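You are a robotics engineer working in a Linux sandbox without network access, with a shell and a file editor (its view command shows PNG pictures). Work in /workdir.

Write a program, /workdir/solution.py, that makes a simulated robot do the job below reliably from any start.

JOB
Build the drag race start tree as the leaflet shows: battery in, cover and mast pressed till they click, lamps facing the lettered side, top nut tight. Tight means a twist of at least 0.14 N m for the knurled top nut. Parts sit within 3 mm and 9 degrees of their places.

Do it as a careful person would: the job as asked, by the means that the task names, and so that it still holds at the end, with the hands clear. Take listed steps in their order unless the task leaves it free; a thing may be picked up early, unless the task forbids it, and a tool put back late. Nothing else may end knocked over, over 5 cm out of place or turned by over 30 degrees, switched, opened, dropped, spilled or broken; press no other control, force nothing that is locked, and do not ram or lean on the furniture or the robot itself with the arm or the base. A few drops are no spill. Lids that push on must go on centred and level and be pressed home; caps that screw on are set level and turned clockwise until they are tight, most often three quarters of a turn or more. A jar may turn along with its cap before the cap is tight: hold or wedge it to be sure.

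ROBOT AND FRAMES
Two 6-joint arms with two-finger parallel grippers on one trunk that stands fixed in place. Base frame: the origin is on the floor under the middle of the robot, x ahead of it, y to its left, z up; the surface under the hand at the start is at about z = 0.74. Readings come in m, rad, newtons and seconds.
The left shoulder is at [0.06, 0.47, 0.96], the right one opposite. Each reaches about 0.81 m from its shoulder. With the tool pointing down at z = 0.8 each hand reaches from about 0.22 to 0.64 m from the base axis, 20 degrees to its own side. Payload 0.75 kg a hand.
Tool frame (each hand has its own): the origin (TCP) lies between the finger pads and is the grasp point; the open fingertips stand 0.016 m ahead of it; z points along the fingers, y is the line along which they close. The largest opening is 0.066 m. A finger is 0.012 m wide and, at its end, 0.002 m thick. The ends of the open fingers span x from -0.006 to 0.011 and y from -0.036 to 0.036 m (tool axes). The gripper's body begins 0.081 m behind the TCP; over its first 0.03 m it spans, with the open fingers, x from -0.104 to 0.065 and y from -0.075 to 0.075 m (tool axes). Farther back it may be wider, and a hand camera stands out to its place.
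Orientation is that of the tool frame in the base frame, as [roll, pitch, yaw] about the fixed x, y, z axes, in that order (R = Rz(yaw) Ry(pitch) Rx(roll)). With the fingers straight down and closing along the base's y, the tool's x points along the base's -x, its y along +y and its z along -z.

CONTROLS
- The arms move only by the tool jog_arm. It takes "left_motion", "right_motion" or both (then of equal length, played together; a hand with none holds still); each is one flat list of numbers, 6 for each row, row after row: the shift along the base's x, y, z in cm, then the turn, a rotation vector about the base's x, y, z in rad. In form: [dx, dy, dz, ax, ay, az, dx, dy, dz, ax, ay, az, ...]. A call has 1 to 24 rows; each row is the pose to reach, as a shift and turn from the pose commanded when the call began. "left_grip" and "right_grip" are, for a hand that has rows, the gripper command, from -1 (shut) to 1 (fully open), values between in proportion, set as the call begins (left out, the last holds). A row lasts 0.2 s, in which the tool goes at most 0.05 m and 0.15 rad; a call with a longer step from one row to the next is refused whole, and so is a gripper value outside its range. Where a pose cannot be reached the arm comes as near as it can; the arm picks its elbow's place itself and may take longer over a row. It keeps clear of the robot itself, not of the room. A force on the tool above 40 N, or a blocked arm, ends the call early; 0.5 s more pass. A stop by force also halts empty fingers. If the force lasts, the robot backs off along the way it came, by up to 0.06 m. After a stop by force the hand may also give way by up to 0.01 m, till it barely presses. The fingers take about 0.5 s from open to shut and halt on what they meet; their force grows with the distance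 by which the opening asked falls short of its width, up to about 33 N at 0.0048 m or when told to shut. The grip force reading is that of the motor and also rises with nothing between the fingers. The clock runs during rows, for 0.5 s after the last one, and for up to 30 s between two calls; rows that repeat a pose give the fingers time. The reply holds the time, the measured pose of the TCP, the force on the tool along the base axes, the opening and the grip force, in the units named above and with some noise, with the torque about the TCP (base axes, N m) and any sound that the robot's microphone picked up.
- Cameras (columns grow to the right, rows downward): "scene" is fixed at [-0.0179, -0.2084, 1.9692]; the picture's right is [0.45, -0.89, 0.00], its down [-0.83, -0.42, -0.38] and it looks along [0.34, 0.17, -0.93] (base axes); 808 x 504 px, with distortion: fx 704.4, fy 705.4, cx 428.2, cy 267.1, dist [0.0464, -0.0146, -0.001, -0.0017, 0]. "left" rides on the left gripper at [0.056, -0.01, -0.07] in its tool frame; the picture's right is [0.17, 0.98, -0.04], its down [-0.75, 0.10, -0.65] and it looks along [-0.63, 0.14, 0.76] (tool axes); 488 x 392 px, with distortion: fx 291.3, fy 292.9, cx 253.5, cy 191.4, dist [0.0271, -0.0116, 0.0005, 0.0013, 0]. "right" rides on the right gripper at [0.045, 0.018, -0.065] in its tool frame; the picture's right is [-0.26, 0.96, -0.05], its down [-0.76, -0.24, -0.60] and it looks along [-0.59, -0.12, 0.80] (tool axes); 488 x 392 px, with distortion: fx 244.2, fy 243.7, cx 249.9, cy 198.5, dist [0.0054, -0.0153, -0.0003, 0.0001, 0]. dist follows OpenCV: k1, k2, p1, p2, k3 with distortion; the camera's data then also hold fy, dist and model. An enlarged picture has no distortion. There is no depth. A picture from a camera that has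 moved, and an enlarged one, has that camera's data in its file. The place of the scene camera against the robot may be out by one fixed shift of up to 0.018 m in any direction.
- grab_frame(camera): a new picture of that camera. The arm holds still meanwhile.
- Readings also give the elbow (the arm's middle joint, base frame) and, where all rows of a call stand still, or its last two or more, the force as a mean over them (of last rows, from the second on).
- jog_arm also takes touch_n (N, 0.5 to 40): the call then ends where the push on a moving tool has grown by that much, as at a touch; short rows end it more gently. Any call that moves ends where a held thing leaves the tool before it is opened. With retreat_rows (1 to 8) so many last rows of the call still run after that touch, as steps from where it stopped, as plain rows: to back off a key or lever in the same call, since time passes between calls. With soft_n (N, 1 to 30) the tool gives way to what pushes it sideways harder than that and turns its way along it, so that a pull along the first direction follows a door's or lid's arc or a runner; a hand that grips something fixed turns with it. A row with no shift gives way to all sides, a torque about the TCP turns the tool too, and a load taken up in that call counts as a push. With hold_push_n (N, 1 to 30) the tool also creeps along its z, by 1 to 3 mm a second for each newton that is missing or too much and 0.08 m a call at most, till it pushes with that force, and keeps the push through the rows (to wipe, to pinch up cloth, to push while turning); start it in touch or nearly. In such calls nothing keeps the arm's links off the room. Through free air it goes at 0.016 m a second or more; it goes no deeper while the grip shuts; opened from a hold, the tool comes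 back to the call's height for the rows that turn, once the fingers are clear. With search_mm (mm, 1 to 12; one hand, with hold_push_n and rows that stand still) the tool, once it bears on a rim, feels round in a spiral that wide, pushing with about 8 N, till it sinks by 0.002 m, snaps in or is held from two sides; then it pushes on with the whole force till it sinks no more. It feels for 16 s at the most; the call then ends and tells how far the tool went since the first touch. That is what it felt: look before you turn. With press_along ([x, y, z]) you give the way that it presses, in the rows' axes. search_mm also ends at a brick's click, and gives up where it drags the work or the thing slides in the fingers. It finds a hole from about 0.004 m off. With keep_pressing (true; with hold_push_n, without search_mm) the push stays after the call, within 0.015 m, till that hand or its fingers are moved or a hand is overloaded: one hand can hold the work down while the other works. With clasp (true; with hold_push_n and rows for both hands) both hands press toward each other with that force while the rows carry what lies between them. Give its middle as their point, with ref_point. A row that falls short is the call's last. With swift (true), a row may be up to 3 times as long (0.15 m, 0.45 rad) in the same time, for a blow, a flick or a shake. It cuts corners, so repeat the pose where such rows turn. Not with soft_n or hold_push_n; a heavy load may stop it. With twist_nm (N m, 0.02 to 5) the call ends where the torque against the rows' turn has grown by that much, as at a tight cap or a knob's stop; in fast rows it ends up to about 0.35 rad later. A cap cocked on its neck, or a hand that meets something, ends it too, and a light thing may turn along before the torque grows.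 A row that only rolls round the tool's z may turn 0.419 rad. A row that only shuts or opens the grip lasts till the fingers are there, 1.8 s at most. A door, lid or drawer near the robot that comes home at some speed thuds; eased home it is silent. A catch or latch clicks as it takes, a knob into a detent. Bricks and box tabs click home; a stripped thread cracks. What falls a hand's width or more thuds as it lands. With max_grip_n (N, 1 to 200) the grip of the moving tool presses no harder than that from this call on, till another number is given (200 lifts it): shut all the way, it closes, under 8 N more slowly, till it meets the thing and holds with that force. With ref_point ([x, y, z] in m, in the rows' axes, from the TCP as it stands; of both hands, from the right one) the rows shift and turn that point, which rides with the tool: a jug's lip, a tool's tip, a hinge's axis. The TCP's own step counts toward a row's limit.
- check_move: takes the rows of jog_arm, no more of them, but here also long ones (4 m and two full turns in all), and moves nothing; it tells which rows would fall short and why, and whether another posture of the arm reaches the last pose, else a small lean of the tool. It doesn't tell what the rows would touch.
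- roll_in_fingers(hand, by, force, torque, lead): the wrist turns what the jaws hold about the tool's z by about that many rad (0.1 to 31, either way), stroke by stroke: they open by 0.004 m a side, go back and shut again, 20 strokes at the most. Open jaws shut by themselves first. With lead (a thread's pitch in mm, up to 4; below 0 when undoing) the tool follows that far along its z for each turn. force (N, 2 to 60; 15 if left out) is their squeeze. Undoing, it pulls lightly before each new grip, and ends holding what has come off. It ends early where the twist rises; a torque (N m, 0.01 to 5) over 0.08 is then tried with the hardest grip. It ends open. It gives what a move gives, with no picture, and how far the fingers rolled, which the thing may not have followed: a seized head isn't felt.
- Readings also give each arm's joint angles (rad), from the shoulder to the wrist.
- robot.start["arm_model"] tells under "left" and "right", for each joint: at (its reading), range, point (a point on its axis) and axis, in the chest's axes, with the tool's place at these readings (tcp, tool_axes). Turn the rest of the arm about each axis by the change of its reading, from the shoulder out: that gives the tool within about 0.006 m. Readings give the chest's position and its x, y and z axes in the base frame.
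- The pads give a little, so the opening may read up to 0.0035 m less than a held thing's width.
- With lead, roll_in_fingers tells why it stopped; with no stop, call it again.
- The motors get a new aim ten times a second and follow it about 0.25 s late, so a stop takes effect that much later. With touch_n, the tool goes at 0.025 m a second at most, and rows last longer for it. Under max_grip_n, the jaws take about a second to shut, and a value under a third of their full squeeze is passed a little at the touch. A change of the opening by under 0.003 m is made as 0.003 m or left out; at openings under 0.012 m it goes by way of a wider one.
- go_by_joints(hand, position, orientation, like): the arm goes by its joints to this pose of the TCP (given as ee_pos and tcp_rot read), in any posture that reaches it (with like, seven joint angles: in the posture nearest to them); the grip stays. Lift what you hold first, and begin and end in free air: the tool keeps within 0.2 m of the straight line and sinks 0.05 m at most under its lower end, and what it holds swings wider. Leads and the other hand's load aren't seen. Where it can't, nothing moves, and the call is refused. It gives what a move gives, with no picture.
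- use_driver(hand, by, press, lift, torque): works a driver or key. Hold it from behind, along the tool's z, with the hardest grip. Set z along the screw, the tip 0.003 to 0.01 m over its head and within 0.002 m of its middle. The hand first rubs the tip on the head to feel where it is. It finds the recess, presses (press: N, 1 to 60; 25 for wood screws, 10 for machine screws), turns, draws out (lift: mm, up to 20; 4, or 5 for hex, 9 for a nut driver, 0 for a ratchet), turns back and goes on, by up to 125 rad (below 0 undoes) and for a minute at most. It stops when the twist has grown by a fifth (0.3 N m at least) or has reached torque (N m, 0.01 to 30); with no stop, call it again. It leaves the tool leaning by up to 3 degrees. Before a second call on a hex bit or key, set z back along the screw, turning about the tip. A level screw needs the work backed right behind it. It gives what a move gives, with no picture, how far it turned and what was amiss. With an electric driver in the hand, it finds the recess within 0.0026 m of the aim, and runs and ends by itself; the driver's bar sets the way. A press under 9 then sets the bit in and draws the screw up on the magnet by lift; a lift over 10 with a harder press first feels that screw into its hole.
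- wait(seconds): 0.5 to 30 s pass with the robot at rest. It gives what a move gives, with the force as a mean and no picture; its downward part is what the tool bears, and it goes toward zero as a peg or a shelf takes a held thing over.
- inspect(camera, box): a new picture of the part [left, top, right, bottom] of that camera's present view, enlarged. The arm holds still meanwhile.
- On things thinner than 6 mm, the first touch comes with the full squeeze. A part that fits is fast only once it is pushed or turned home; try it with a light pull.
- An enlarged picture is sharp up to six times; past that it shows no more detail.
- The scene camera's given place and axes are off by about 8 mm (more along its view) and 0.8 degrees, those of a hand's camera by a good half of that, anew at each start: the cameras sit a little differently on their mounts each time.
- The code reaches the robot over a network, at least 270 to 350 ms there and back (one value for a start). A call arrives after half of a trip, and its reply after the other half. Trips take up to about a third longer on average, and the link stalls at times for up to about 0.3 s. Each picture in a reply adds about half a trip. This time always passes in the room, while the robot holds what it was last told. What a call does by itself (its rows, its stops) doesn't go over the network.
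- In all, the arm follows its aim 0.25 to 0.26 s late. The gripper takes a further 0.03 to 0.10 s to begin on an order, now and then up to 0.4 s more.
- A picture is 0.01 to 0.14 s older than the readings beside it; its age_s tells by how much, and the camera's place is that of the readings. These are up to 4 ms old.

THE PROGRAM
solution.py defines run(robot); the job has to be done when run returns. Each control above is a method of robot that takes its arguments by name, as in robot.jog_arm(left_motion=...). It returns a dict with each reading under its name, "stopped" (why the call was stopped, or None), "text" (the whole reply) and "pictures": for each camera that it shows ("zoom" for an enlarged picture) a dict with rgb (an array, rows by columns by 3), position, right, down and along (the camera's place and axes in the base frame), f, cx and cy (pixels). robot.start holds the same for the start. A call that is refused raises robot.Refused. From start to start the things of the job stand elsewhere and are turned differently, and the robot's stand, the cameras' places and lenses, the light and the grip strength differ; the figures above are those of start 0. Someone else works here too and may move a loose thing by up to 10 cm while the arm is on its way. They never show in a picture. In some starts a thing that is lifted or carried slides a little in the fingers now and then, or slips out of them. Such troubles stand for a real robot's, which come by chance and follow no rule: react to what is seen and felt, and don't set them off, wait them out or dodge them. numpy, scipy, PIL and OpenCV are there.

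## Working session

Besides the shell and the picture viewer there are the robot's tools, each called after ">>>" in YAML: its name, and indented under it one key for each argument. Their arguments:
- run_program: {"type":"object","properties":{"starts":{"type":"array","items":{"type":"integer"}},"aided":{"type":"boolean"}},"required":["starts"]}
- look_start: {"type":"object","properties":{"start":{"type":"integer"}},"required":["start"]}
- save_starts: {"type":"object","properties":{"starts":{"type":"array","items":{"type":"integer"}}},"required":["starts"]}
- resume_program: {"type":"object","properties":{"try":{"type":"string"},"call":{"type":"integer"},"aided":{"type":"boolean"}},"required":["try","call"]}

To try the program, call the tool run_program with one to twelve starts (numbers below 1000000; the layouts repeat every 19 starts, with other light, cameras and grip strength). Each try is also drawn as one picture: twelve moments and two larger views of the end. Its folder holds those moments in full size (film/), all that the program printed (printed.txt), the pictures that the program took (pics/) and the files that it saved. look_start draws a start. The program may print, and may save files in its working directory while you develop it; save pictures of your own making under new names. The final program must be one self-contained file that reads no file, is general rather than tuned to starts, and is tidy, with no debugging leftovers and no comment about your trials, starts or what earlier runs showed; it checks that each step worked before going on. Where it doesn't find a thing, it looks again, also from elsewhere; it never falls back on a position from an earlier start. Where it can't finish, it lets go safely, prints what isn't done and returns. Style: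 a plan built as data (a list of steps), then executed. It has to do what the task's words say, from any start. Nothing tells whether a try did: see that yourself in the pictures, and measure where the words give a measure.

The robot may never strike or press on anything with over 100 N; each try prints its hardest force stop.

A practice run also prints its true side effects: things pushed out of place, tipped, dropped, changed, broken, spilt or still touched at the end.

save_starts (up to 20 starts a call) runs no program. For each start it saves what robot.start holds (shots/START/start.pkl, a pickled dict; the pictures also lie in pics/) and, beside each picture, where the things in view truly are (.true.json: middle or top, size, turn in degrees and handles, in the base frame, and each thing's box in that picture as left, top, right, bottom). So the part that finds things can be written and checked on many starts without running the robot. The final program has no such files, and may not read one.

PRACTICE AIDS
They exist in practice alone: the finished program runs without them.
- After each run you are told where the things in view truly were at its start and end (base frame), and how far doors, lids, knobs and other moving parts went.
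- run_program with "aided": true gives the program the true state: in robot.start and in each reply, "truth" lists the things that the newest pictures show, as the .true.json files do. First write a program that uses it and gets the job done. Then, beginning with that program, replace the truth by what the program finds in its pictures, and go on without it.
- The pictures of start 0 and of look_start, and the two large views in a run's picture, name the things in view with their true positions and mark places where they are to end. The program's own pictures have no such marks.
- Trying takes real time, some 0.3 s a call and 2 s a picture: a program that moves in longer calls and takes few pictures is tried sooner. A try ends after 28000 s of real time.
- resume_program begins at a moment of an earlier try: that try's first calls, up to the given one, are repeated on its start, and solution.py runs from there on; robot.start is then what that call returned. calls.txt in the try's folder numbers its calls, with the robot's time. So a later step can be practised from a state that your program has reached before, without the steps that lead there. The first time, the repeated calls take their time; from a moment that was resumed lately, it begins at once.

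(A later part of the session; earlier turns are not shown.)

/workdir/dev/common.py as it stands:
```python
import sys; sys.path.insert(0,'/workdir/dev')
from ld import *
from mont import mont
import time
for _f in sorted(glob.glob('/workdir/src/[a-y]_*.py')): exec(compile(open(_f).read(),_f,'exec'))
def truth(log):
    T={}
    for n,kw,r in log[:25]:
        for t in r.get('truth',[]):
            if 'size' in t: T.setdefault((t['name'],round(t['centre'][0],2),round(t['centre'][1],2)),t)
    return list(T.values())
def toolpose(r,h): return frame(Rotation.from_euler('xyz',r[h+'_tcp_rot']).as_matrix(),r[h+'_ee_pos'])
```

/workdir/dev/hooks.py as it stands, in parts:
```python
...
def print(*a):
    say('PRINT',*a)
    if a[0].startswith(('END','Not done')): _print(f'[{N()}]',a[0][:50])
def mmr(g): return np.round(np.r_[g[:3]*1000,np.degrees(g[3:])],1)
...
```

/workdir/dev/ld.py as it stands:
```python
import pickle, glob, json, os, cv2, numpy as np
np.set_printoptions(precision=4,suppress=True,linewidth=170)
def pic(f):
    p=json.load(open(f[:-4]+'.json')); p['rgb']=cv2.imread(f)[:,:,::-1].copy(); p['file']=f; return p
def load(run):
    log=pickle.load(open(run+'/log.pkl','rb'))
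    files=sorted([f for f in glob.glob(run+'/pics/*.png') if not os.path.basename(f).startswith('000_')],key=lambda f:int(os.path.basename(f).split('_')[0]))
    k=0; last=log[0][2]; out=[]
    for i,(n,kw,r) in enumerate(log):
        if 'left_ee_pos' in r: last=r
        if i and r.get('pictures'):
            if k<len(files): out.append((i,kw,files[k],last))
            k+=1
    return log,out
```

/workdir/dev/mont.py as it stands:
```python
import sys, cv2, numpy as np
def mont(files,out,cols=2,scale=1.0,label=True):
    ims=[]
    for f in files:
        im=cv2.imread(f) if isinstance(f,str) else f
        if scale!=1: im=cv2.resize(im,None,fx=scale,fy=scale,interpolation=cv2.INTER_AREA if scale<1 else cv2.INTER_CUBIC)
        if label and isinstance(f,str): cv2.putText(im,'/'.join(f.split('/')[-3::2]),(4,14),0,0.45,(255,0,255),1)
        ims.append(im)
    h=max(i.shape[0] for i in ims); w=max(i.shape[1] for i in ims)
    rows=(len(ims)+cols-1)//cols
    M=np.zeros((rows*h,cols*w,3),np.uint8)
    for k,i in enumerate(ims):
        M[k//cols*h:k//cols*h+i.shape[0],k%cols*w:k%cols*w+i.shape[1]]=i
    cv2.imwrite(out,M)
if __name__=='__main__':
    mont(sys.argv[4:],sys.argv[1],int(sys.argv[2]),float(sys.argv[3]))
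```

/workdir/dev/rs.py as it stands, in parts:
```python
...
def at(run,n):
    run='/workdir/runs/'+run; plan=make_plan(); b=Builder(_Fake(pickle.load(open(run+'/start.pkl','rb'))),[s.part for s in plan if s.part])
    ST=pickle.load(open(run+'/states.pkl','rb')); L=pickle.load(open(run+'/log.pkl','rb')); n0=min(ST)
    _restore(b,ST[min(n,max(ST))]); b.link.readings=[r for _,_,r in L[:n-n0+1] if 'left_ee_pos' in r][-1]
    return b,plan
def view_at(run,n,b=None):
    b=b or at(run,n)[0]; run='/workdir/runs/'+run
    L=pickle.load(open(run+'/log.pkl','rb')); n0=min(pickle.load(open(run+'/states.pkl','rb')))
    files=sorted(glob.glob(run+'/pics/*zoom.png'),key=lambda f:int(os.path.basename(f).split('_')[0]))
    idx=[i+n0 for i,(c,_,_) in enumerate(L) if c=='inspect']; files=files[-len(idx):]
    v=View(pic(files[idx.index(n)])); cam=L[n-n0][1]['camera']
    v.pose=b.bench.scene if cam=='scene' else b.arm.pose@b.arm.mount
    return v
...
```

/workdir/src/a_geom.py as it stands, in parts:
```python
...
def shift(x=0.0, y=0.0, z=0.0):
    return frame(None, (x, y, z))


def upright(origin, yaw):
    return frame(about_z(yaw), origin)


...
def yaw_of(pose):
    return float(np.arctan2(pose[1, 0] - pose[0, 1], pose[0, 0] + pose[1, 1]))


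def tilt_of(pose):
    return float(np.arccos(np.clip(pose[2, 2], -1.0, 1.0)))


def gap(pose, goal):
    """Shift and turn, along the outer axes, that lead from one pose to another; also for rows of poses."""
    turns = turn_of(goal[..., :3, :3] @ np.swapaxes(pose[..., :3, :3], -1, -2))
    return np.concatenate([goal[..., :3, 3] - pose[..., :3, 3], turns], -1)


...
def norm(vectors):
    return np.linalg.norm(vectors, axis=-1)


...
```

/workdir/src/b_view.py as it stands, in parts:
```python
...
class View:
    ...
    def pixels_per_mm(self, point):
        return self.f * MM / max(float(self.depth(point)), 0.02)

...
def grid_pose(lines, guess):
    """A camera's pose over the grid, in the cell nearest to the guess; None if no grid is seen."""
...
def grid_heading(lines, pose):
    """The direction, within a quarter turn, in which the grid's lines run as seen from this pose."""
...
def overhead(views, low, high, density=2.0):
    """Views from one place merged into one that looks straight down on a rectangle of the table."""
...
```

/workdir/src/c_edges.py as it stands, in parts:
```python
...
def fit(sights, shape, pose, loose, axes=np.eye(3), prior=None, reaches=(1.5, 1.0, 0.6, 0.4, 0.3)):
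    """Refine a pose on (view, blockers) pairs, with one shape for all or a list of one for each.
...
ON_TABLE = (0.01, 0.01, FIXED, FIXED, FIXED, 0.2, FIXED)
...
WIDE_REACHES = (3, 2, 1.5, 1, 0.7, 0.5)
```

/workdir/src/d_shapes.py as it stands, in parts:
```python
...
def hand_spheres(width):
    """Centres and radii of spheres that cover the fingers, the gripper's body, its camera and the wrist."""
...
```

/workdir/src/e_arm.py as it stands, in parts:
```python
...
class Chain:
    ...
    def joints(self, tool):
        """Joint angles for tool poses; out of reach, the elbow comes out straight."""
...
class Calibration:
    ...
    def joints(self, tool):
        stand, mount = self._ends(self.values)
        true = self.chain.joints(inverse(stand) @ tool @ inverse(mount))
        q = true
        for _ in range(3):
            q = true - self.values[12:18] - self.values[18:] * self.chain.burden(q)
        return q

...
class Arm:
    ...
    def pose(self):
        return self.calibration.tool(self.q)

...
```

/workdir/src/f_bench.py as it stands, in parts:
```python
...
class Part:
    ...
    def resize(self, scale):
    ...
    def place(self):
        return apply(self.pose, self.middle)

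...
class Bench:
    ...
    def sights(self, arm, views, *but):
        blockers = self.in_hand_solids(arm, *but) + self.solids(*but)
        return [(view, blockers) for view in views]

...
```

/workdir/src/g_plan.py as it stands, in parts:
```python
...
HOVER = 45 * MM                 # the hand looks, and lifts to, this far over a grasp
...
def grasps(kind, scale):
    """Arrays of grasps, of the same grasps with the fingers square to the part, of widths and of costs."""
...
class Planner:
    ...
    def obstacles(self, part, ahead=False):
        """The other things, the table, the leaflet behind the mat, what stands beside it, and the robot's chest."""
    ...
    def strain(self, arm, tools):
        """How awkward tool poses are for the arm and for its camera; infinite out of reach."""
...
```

```bash
cd /workdir && cat > dev/t34.py <<'E'
exec(open('/workdir/dev/rs.py').read())
run=sys.argv[1]
b,_=at(run,3); L=pickle.load(open(f'/workdir/runs/{run}/log.pkl','rb'))
idx=[]
for i,(c,k,_) in enumerate(L):
    if c=='inspect' and k['camera']=='scene': idx.append(i)
    elif idx: break
views=[view_at(run,i,b) for i in idx]; self=b.bench
each=list(map(grid_lines, views[1:])); print([len(e[0]) for e in each], views[0].pixels_per_mm(np.array([.4,0,0])), views[1].pixels_per_mm(np.array([.4,0,0])), self.scene[:3,3])
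lines = [np.concatenate(part) for part in zip(*each)]
h=grid_heading(lines, self.scene); g=upright((0, 0, 0), -h) @ self.scene
found = grid_pose(lines, g); print(np.degrees(h), mmr(gap(g,found)))
for v in views: v.pose=found
o=overhead(views,(0.05,-0.6),(0.8,0.65))
cv2.imwrite('tmp/m.png',np.hstack([views[0].rgb,cv2.resize(o.rgb[300:1200,400:1900],(840,504),interpolation=cv2.INTER_AREA) if views[0].rgb.shape[0]==504 else cv2.resize(o.rgb[300:1200,400:1900],(840,views[0].rgb.shape[0]),interpolation=cv2.INTER_AREA)])[:,:,::-1])
E
OMP_NUM_THREADS=1 python3 dev/t34.py 027_start213
```

```text
[1856, 6312, 1576, 4224, 1150, 2368] 0.7774808649396089 2.219580693308686 [0.15 0.8  0.37]
-0.2513966480446974 [-1.9 -4.1 -7.1 -0.1  0.7 -0.2]
```

View /workdir/tmp/m.png

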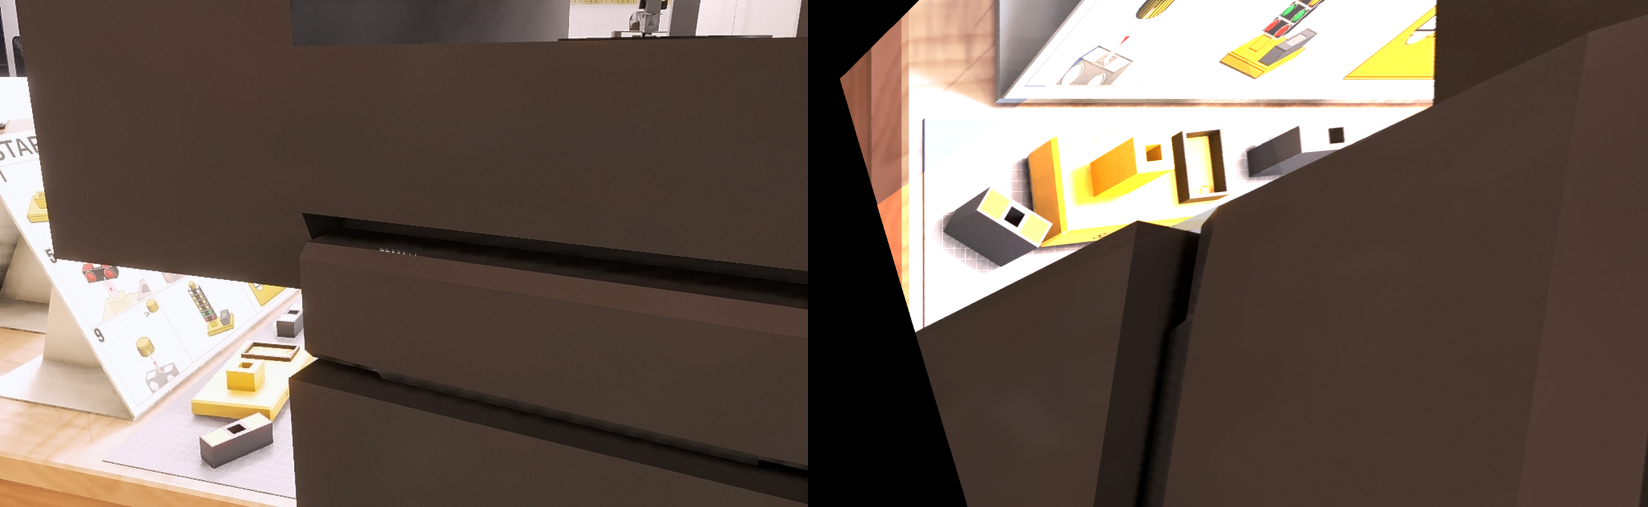

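```bash
cd /workdir && cat > tmp/x.py <<'E'
exec(open('/workdir/dev/common.py').read())
np.set_printoptions(precision=2,suppress=True)
P={}
for f in glob.glob('shots/*/start.pkl')+glob.glob('runs/02[67]*/start.pkl'):
    s=pickle.load(open(f,'rb')); p=s['pictures']['scene']; P[int(f.split('/')[1].split('start')[-1])]=np.r_[p['position'],p['f']]
print(' | '.join('%d: %.2f %.2f %.2f'%(k,*v[:3]) for k,v in sorted(P.items(),key=lambda e:e[1][2])))
E
python3 tmp/x.py; dev/tq 027_start206 0 47 | grep -v learn | cut -c1-140 | head -30
```

```text
206: 0.17 0.65 1.06 | 213: 0.15 0.80 1.11 | 204: -0.14 -0.49 1.28 | 203: -0.16 0.44 1.30 | 105: 0.31 -0.72 1.32 | 205: 0.24 -0.69 1.36 | 4: 0.19 0.58 1.50 | 6: -0.22 -0.41 1.54 | 201: 0.13 -0.22 1.62 | 14: 0.04 -0.10 1.62 | 103: 0.23 0.28 1.64 | 212: 0.10 0.10 1.65 | 220: 0.23 -0.20 1.65 | 111: 0.02 -0.16 1.65 | 8: 0.18 -0.12 1.65 | 16: 0.06 -0.20 1.65 | 107: 0.12 -0.16 1.65 | 116: 0.14 -0.21 1.66 | 1: 0.07 -0.31 1.66 | 18: 0.08 0.14 1.66 | 13: 0.05 -0.32 1.66 | 106: 0.21 -0.09 1.66 | 12: 0.16 -0.10 1.66 | 118: 0.10 0.15 1.66 | 11: 0.24 -0.13 1.66 | 7: 0.30 0.06 1.66 | 200: 0.25 -0.26 1.67 | 104: 0.10 0.14 1.67 | 202: 0.18 -0.08 1.67 | 15: 0.04 0.02 1.67 | 109: 0.20 0.01 1.67 | 217: 0.20 0.11 1.67 | 108: 0.03 -0.16 1.67 | 117: 0.17 -0.03 1.67 | 3: 0.17 0.06 1.68 | 102: 0.16 -0.09 1.68 | 2: 0.16 -0.14 1.68 | 19: 0.24 -0.10 1.69 | 9: 0.19 0.17 1.69 | 218: 0.20 0.06 1.69 | 115: 0.18 -0.08 1.71 | 5: 0.20 0.08 1.71 | 110: 0.24 -0.08 1.72 | 100: 0.13 -0.27 1.73 | 101: 0.09 0.05 1.81 | 119: 0.16 0.14 1.84 | 216: 0.20 0.28 1.95 | 0: -0.02 -0.21 1.97 | 112: -0.02 0.27 1.97 | 10: 0.12 -0.39 1.97 | 211: -0.09 -0.13 1.97 | 17: -0.06 -0.25 1.98 | 113: 0.01 -0.19 1.99 | 114: -0.00 -0.10 1.99 | 207: -0.01 -0.20 2.01 | 208: 0.06 0.05 2.02
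[0] ===== find the parts t=0
[10] cand red pod 0.82/342 0.86/268
[10] cand red pod 0.94/322 0.85/313 0.91/268 0.77/342
[10] cand base 0.75/459
[10] cand cover 0.94/331
[10] cand mast holder 
[10] cand battery 0.88/169
[10] cand nut 0.68/53
[10] find: missing ['mast holder', 'mast', 'red pod', 'amber pod'] scale 0.962
[16] mount left 0.99/232 [8. 1.9 -6.4 0.1 0. 0.1]
[17] cand red pod 
[17] cand mast holder 
[17] find: missing ['mast holder', 'mast', 'red pod', 'amber pod'] scale 0.962
[19] cand red pod 
[19] cand mast holder 
[19] find: missing ['mast holder', 'mast', 'red pod', 'amber pod'] scale 0.962
[22] cand red pod 
[22] cand mast holder 
[22] find: missing ['mast holder', 'mast', 'red pod', 'amber pod'] scale 0.962
[31] mount right 1.00/232 [3.6 4.2 -6.3 -0. -0.1 -0.4]
[32] cand red pod 
[32] cand mast holder 
[32] find: missing ['mast holder', 'mast', 'red pod', 'amber pod'] scale 0.962
[34] cand red pod 
[34] cand mast holder 
[34] find: missing ['mast holder', 'mast', 'red pod', 'amber pod'] scale 0.962
[37] cand red pod 
[37] cand mast holder 
[37] find: missing ['mast holder', 'mast', 'red pod', 'amber pod'] scale 0.962
[37] SEARCH
```

```bash
cd /workdir && dev/tq 027_start206 37 47 | grep -v learn | cut -c1-170 | uniq | sed -n 4,18p; ls runs/027_start206/dbg*; python3 - <<'E'
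import cv2,glob,numpy as np
fs=sorted(glob.glob('/workdir/runs/027_start206/dbg*find*'))
ims=[cv2.imread(fs[i]) for i in (0,4,5,6)]
ims=[cv2.resize(i,None,fx=0.48,fy=0.48,interpolation=cv2.INTER_AREA) for i in ims]
cv2.imwrite('/workdir/tmp/m.png',np.vstack([np.hstack(ims[:2]),np.hstack(ims[2:])]))
E
```

```text
[37] SEARCH
[44] cand red pod 
[44] cand mast holder 
[44] find: missing ['mast holder', 'mast', 'red pod', 'amber pod'] scale 0.962
[44] cand red pod 
[44] cand red pod 0.61/81
[44] cand mast holder 
[44] cand mast 
[44] cand mast 0.63/269
[44] find: missing ['mast holder', 'amber pod'] scale 0.962
[47] cand amber pod 
[47] cand amber pod 0.66/124
[47] cand mast holder 
[47] find: missing ['mast holder'] scale 0.962
[47] ===== bring the base within reach t=190
runs/027_start206/dbg_0010_find.jpg
runs/027_start206/dbg_0017_find.jpg
runs/027_start206/dbg_0019_find.jpg
runs/027_start206/dbg_0022_find.jpg
runs/027_start206/dbg_0032_find.jpg
runs/027_start206/dbg_0034_find.jpg
runs/027_start206/dbg_0037_find.jpg
runs/027_start206/dbg_0044_find.jpg
runs/027_start206/dbg_0047_find.jpg
```

View /workdir/tmp/m.png

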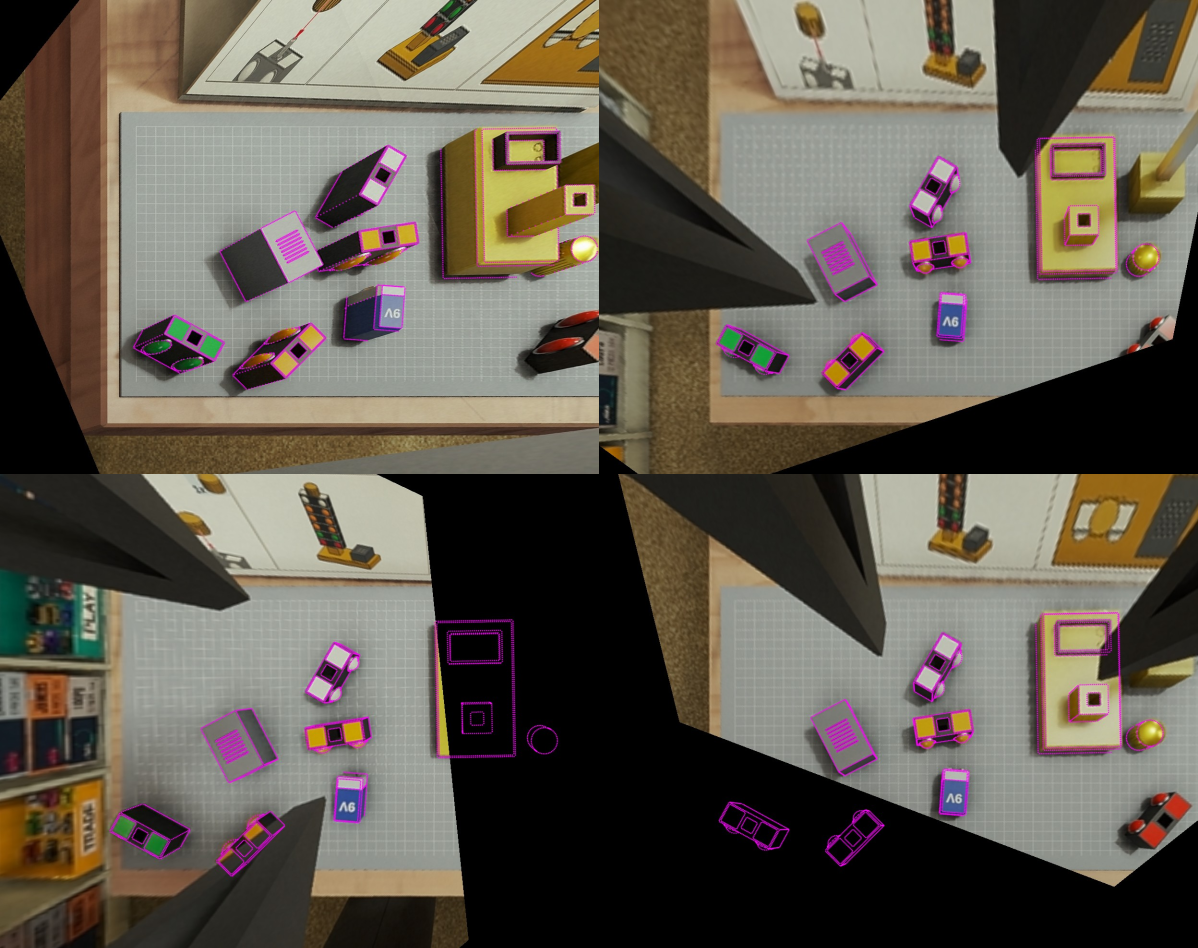

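```bash
cd /workdir && cat > tmp/x.py <<'E'
exec(open('/workdir/dev/rs.py').read())
for d in sorted(glob.glob('runs/02[67]*')):
    r=d[5:]
    try: b,_=at(r,45)
    except Exception as e: continue
    B=b.bench
    if hasattr(B,'low') and B.block.pose is not None: print(r[-3:],np.round((B.high-B.low)*1000),np.round((B.low-B.block.place[:2])*1000),'%.3f'%B.base.scale,end=' | ')
print(b.arms[0].chain.upper,b.arms[0].chain.fore,b.arms[0].chain.hand,b.arms[0].chain.limits.T)
for r,n,name in (('027_start208',481,'amber pod'),('027_start216',127,'nut'),('027_start218',66,'cover')):
    b,_=at(r,n); B=b.bench; pl=b.planner; p=next(p for p in B.parts if p.name==name and not p.seated)
    print(r,p.name,p.place*1000,'yaw %.0f tilt %.1f'%(np.degrees(yaw_of(p.pose)),np.degrees(tilt_of(p.pose))),'mat',B.low*1000,B.high*1000,'site',None if pl.site is None else mmr(gap(B.base.pose,pl.site)))
    picks,holds,w,c=grasps(p.kind,p.scale); ob=pl.obstacles(p)
    for arm in b.arms:
        s=np.maximum(pl.strain(arm,p.pose@picks),pl.strain(arm,shift(z=HOVER)@p.pose@picks)); k=np.flatnonzero(s<np.inf)
        room=[ob.room(arm,arm.calibration.joints((p.pose@picks[i])[None]),hand_spheres(w[i]+0.008))[0] for i in k]
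        print('  ',arm.name,'dist %.3f'%norm((p.place-arm.shoulder)[:2]),len(k),'max room',max(room,default=0)*1000)
E
OMP_NUM_THREADS=1 python3 tmp/x.py; dev/tq 027_start218 30 106 | grep -E "PICK|SETD|find|PRINT|DRAG" | uniq
```

```text
200 [294. 544.] [-212. -102.] 1.041 | 201 [294. 544.] [-212. -102.] 1.050 | 202 [294. 544.] [-212. -101.] 1.041 | 203 [294. 544.] [-212. -102.] 0.944 | 204 [294. 544.] [-212. -102.] 0.969 | 205 [294. 544.] [-212. -102.] 0.972 | 207 [294. 544.] [-212. -102.] 1.048 | 208 [294. 544.] [-212. -101.] 0.963 | 211 [294. 544.] [-213. -102.] 0.927 | 212 [294. 544.] [-212. -101.] 1.000 | 216 [294. 544.] [-212. -102.] 0.991 | 217 [294. 544.] [-212. -102.] 0.970 | 218 [294. 544.] [-212. -102.] 0.993 | 220 [294. 544.] [-212. -102.] 1.049 | 0.30583243778252167 0.30005542821285536 0.1997565017715318 [[-3.05 -1.62 -0.16 -3.05 -1.83 -3.06]
 [ 3.05  1.42  2.91  3.05  2.2   3.05]]
027_start208 amber pod [ 369.4  -267.23   10.12] yaw 170 tilt 0.0 mat [ 288. -192.] [582. 352.] site None
   left dist 0.841 0 max room 0
   right dist 0.306 81 max room -19.372132015634644
027_start216 nut [545.69 288.53   9.91] yaw 0 tilt 0.0 mat [ 308. -232.] [602. 312.] site None
   left dist 0.753 0 max room 0
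   right dist 0.718 0 max room 0
027_start218 cover [498.02  19.12  11.42] yaw 76 tilt 0.0 mat [ 298. -132.] [592. 412.] site [-120. -330.    0.    0.    0.    0.]
   left dist 0.663 8 max room 2.386192241182996
   right dist 0.619 21 max room -2.9780616347853783
[37] find: missing ['red pod'] scale 0.993
[39] find: missing [] scale 0.993
[41] PICK battery left w26 tilt15 cost8.9
[56] SETDOWN battery [-161.2 -253.9 0. 0. 0. 45.9]
[66] PRINT bring the base within reach: no way was found to bring the cover within reach
[69] PICK battery right w26 tilt0 cost5.3
[81] SETDOWN battery [41.5 -26.9 0. -0. -0. -90.7]
[92] PRINT bring the base within reach: no way was found to bring the cover within reach
[95] PRINT bring the base within reach: no way was found to bring the cover within reach
[98] PRINT bring the base within reach: no way was found to bring the cover within reach
[101] PRINT bring the base within reach: no way was found to bring the cover within reach
[104] PRINT bring the base within reach: no way was found to bring the cover within reach
[104] PRINT Not done: bring the base within reach; lay the battery in its bay; press the cover on till it clicks; press the mast in till it clicks; sl
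[106] PRINT END real 275 s cpu 44 s pics 27
```

```bash
cd /workdir && dev/tq 027_start208 41 300 | grep -v -e learn -e SEARCH -e "refit base" -e mouth -e gripped | cut -c1-110
```

```text
[44] refit red pod True 0.90/310 [0.2 -0. 0. 0. 0. 0.1]
[46] home_in 1 calls [0.4 0.6 0.6 0. -0.3 -0.1]
[49] SETDOWN red pod [2.2 -51.8 -0. -0. -0. -153.8]
[52] held red pod 0.91/254 0.91/254 [-0.3 -0.2 0.1 0.4 -0.3 0.1]
[55] home_in 2 calls [-0.2 0.2 0.2 -0.2 -0.2 -0.3]
[60] refit red pod True 0.92/299 [-0.2 0.9 0. 0. -0. -0.4]
[60] PICK base left w28 tilt15 cost3.3
[71] home_in 3 calls [-0.2 -0.6 -0.3 0. 0.2 0.1]
[73] DRAG [-44.92 -15.1 0.]
[78] dragged [-48. -17. 0.3 0.1 -0.1 -0.3] [14.7 -8.2 -5.2]
[82] ===== lay the battery in its bay t=212
[82] PICK battery left w26 tilt15 cost3.7
[86] refit battery True 0.72/188 [0.2 0. -0. 0. -0. -0.1]
[89] home_in 2 calls [-0.4 0. -0.3 0. 0.1 0.1]
[96] held battery 0.74/311 0.76/311 [-0.1 0.2 0.4 0.3 -0.1 -0.1]
[101] home_in 4 calls [-0.5 0. -0.6 0.2 0.1 0.]
[102] lower [-0. -0.1 3.6 0.1 -0.1 -0.] F [-4.9 4.2 6.2] w 24.2
[103] WIGGLE [0.4 1.2 1.4 0.3 0.1 0.] F [4.7 -5.7 4.] w 24.2
[104] lower [0.4 1.2 1.4 0.3 0.1 0.] F [4.6 -3.8 7.2] w 24.2
[105] press 6 [0.1 0.7 1.1 0.2 0.3 0.] F [-7.3 7.5 7.8] w 24.2
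[110] SEAT battery 0.87/290 [0.1 -0.3 1.2 0.7 0.4 -0.5]
[110] ===== press the cover on till it clicks t=281
[110] PICK cover left w39 tilt15 cost3.5
[114] refit cover True 0.92/329 [-0. -0.1 -0. 0. -0. 0.1]
[118] home_in 3 calls [-0.4 -0.5 0. 0.1 0.1 0.1]
[125] held cover 0.96/589 0.96/589 [0.5 0.2 0.1 -0. 0.3 0.]
[128] home_in 2 calls [0.4 -0.2 0.4 0.1 -0.2 0.1]
[129] lower [-0.7 -2.1 6.7 4.2 -5.6 0.] F [-0.5 -1.9 3.1] w 36.7
[130] lower [-0.8 -2. 5.6 4.2 -5.6 0.] F [1.2 -2.6 2.6] w 36.7
[131] glide [-0.8 -0.4 4.9 4.2 -5.3 -0.4] F [-0.3 -1.6 -2.3] w 36.7
[132] lower [-0.8 -0.4 4.9 4.2 -5.3 -0.4] F [-0.5 -1.8 -0.6] w 36.7
[133] glide [-0.1 -2.4 4.6 -0.2 -0.3 -0.4] F [-13.5 12.7 4.8] w 36.7
[138] held cover 0.96/592 0.95/592 [-0.1 0. 0. -0. -0.1 -0.]
[143] PRINT press the cover on till it clicks: jog_arm was refused: row 2 steps farther than a row can; nothin
[147] SETDOWN cover [0. 0. 0. 0. 0. 0.]
[150] held cover 0.98/293 0.98/293 [-0.5 -0. 5. 0.1 1.9 0.]
[153] home_in 2 calls [-0. 0.7 -0. 0.4 0.2 0.]
[158] refit cover True 0.93/330 [-0.5 0.7 -0. 0. -0. 0.3]
[158] PICK cover left w39 tilt15 cost3.5
[160] refit cover True 0.92/329 [0. 0. -0. 0. 0. -0.1]
[162] home_in 1 calls [0.4 -0.3 -0.4 0. -0. -0.1]
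[169] held cover 0.96/592 0.96/592 [0.4 0.1 -0.1 0.1 0.4 -0.2]
[174] PRINT press the cover on till it clicks: jog_arm was refused: row 2 steps farther than a row can; nothin
[179] SETDOWN cover [0. 0. 0. 0. 0. 0.]
[182] held cover 0.99/296 0.99/296 [-0.1 0. 0.3 -0. 0.2 0.1]
[185] home_in 2 calls [0.2 0.1 -0.5 0.2 0.2 0.2]
[190] refit cover True 0.91/329 [-0.3 -0.1 -0. 0. 0. 0.3]
[190] PICK cover left w39 tilt15 cost3.4
[192] refit cover True 0.91/329 [0. 0. -0. 0. 0. -0.1]
[196] home_in 3 calls [-0. 0.2 -0.6 0.1 0.1 0.]
[203] held cover 0.96/593 0.96/593 [0.1 0.1 0.1 0.1 0.2 -0.2]
[212] home_in 8 calls [0.4 0.1 -1.2 0.3 -0.2 -0.2]
[213] lower [2.8 -2.8 16.6 1.9 5.8 -0.4] F [8.3 -7.9 10.5] w 36.7
[214] lower [5.3 -4.2 17.3 1.3 5.4 -0.5] F [2.4 -0.5 15.9] w 36.7
[215] glide [1.4 -1.3 15.7 1.1 5.3 -0.5] F [17.1 -17.2 -4.8] w 36.7
[216] lower [0.8 -0.6 13.9 1.1 5.3 -0.4] F [14.9 -14.5 -3.] w 36.7
[217] glide [2.2 -2.6 5.9 -0.6 -0.2 -0.1] F [12.1 -13.1 -0.8] w 36.7
[222] held cover 0.95/591 0.95/591 [0. -0. 0. 0. 0. 0.]
[229] home_in 6 calls [-0.2 0. 0.3 -0.2 -0. 0.2]
[230] lower [1.1 2. 6.7 -4.6 5.1 0.1] F [1.2 -1.3 4.4] w 36.7
[231] lower [1.4 1.9 6.2 -4.6 5. 0.2] F [2.1 -3.8 5.4] w 36.7
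[232] glide [2.1 -0.3 5.9 -4.5 4.8 0.6] F [-12.2 13.2 2.6] w 36.7
[233] lower [2.1 -0.3 5.9 -4.5 4.8 0.6] F [-10.5 13.3 5.9] w 36.7
[234] glide [2.6 -0.5 5.9 -0.5 -0.1 0.4] F [11.2 -9.4 1.6] w 36.7
[239] held cover 0.95/593 0.95/593 [-0. 0. 0. 0. 0. -0.]
[243] home_in 3 calls [-0.3 0. 0.3 -0.1 -0.1 0.]
[244] lower [-2. 2.2 10.6 -2.3 -6.1 -0.2] F [-5.2 5.9 9.4] w 36.7
[245] lower [-1.4 1.1 7.2 -2.6 -6.3 -0.2] F [-2.5 2.3 8.5] w 36.8
[246] glide [1.6 -2.1 7.4 -2.3 -5.7 -0.4] F [-12.2 13. 3.6] w 36.7
[247] lower [1.6 -2.1 7.3 -2.3 -5.7 -0.4] F [-15. 15.2 7.8] w 36.7
[248] glide [2.3 -3.2 6. -0.7 -0.1 0.2] F [-12.6 12.7 6.1] w 36.7
[253] held cover 0.94/590 0.94/590 [-0.4 0. -0.2 -0.1 -1.3 -0.]
[257] home_in 3 calls [0.1 -0.2 -0.4 0. -0. 0.2]
[258] lower [-0.5 -1.7 6.8 4.4 -5.1 0.2] F [1. -2.4 2.4] w 36.7
[259] lower [-0.5 -1.7 5.7 4.5 -5.1 0.1] F [1.4 -2.7 4.5] w 36.7
[260] glide [0.3 -0.8 5.9 4.2 -5.1 -0.3] F [11.4 -15.7 -3.1] w 36.7
[261] lower [0.3 -0.8 5.9 4.2 -5.2 -0.4] F [3.5 -5.9 -0.5] w 36.7
[262] glide [2.6 -2.8 5.5 -0.5 -0.3 -0.2] F [0.8 -2.5 5.3] w 36.7
[264] PRINT press the cover on till it clicks: the cover did not go in
[266] SETDOWN cover [0. 0. 0. 0. 0. 0.]
[269] held cover 0.89/295 0.89/295 [-0.4 -0. 0.2 0. -0.6 0.1]
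[271] home_in 1 calls [0.2 -0.5 0.3 0.3 0.1 0.1]
[276] refit cover True 0.93/329 [0.5 0.6 -0. 0. -0. 0.]
[276] PICK cover left w39 tilt15 cost3.4
[278] refit cover True 0.90/299 [-0. -0. -0. 0. 0. 0.]
[282] home_in 3 calls [-0.2 -0.5 0.6 -0.1 0. -0.]
[289] held cover 0.44/608 0.97/589 [-1.2 0.1 7.6 0.1 0.1 -0.2]
[295] home_in 5 calls [-0.2 -0.3 0.1 0. 0. -0.1]
[296] lower [3.4 -2.5 16.5 1.8 6. -0.2] F [-2.3 2.4 6.8] w 36.7
[297] lower [4.4 -2.5 15.9 1.5 5.8 -0.1] F [-1.4 3.3 13.8] w 36.7
[298] glide [3.5 -1.4 17.5 1.4 5.7 0.2] F [16.2 -16. -2.9] w 36.7
[299] lower [3.2 -1. 15.4 1.4 5.6 0.1] F [17.5 -16.7 -4.8] w 36.7
[300] glide [10.4 -9.1 17.6 -1.4 -1.1 0.2] F [11.9 -10.8 4.2] w 36.7
```

```bash
cd /workdir && cat > tmp/x.py <<'E'
exec(open('/workdir/dev/rs.py').read())
import functools
_l=pickle.load; _C={}
def _load(f):
    if f.name not in _C: _C[f.name]=_l(f)
    return _C[f.name]
pickle.load=_load
for r,n in (('027_start204',335),('027_start217',356),('027_start208',469),('027_start216',110),('027_start220',69)):
    b,_=at(r,n-1); k=b.bench.parts.index(b.move.part); p0=b.move.part; L=pickle.load(open(f'/workdir/runs/{r}/log.pkl','rb'))
    b2,_=at(r,n+25); p1=b2.bench.parts[k]
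    out=[]
    for i in range(n,12,-1):
        if L[i][0]=='inspect' and L[i][1]['box'][:2]==[0,0] and L[i-1][0]!='inspect':
            bb,_=at(r,i); v=view_at(r,i,bb); p=bb.bench.parts[k]
            if bb.arm is None: continue
            f=fit(bb.bench.sights(bb.arm,[v],p),p0.shape,p0.pose,ON_TABLE,reaches=WIDE_REACHES)
            if f.count>25: out.append('%d:%.2f'%(i,f.share))
            if len(out)>9: break
    print(r,p0.name,None if p1.pose is None else mmr(gap(p0.pose,p1.pose)),' '.join(out))
E
OMP_NUM_THREADS=1 python3 tmp/x.py; for d in runs/02[67]*; do echo -n "${d: -3}:$(grep -c 'mouth' <(awk '/===== lay the batt/{p=1} /===== press the cover/{p=0} p' $d/trace.txt))/$(grep -c 'mouth' <(awk '/===== press the cover/{p=1} /===== press the mast/{p=0} p' $d/trace.txt))/$(grep -c 'mouth' <(awk '/===== press the mast/{p=1} /===== slide on lamp pod 1/{p=0} p' $d/trace.txt))/$(grep -c 'mouth' <(awk '/===== slide on lamp pod 1/{p=1} /===== screw/{p=0} p' $d/trace.txt)) "; done
```

```text
027_start204 green pod [  1.5 -58.1  -0.   -0.    0.    1.9] 335:0.12 328:0.91 319:0.24 278:0.24 271:0.34 264:0.19 240:0.00 237:0.00 214:0.04 158:0.08
027_start217 amber pod [67.9 12.7 -0.   0.   0.   3.1] 356:0.08 349:0.87 342:0.22 333:0.01 326:0.06 312:0.13 302:0.42 295:0.35 287:0.22 245:0.23
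027_start208 amber pod [ 18.1 -55.3   0.   -0.   -0.    5.1] 469:0.05 462:0.92 448:0.94 429:0.91 411:0.89 40:0.88 37:0.87 23:0.76
027_start216 nut [26.1 74.9 -0.   0.   0.   0.3] 110:0.09 88:0.94 68:0.88 66:0.79 60:0.78 56:0.97 37:0.99 25:0.81
027_start220 amber pod [-36.8  35.6  -0.   -0.    0.    0.6] 69:0.11 41:0.93 38:0.90 27:0.85 24:0.95
200:3/1/1/6 201:1/1/4/0 202:3/1/1/6 203:1/3/2/6 204:1/1/1/6 205:1/2/1/6 206:0/0/0/0 207:1/1/4/6 208:1/10/1/2 211:1/1/1/6 212:2/1/1/6 213:0/0/0/0 216:0/0/0/0 217:1/1/1/6 218:0/0/0/0 220:1/3/1/6 
```

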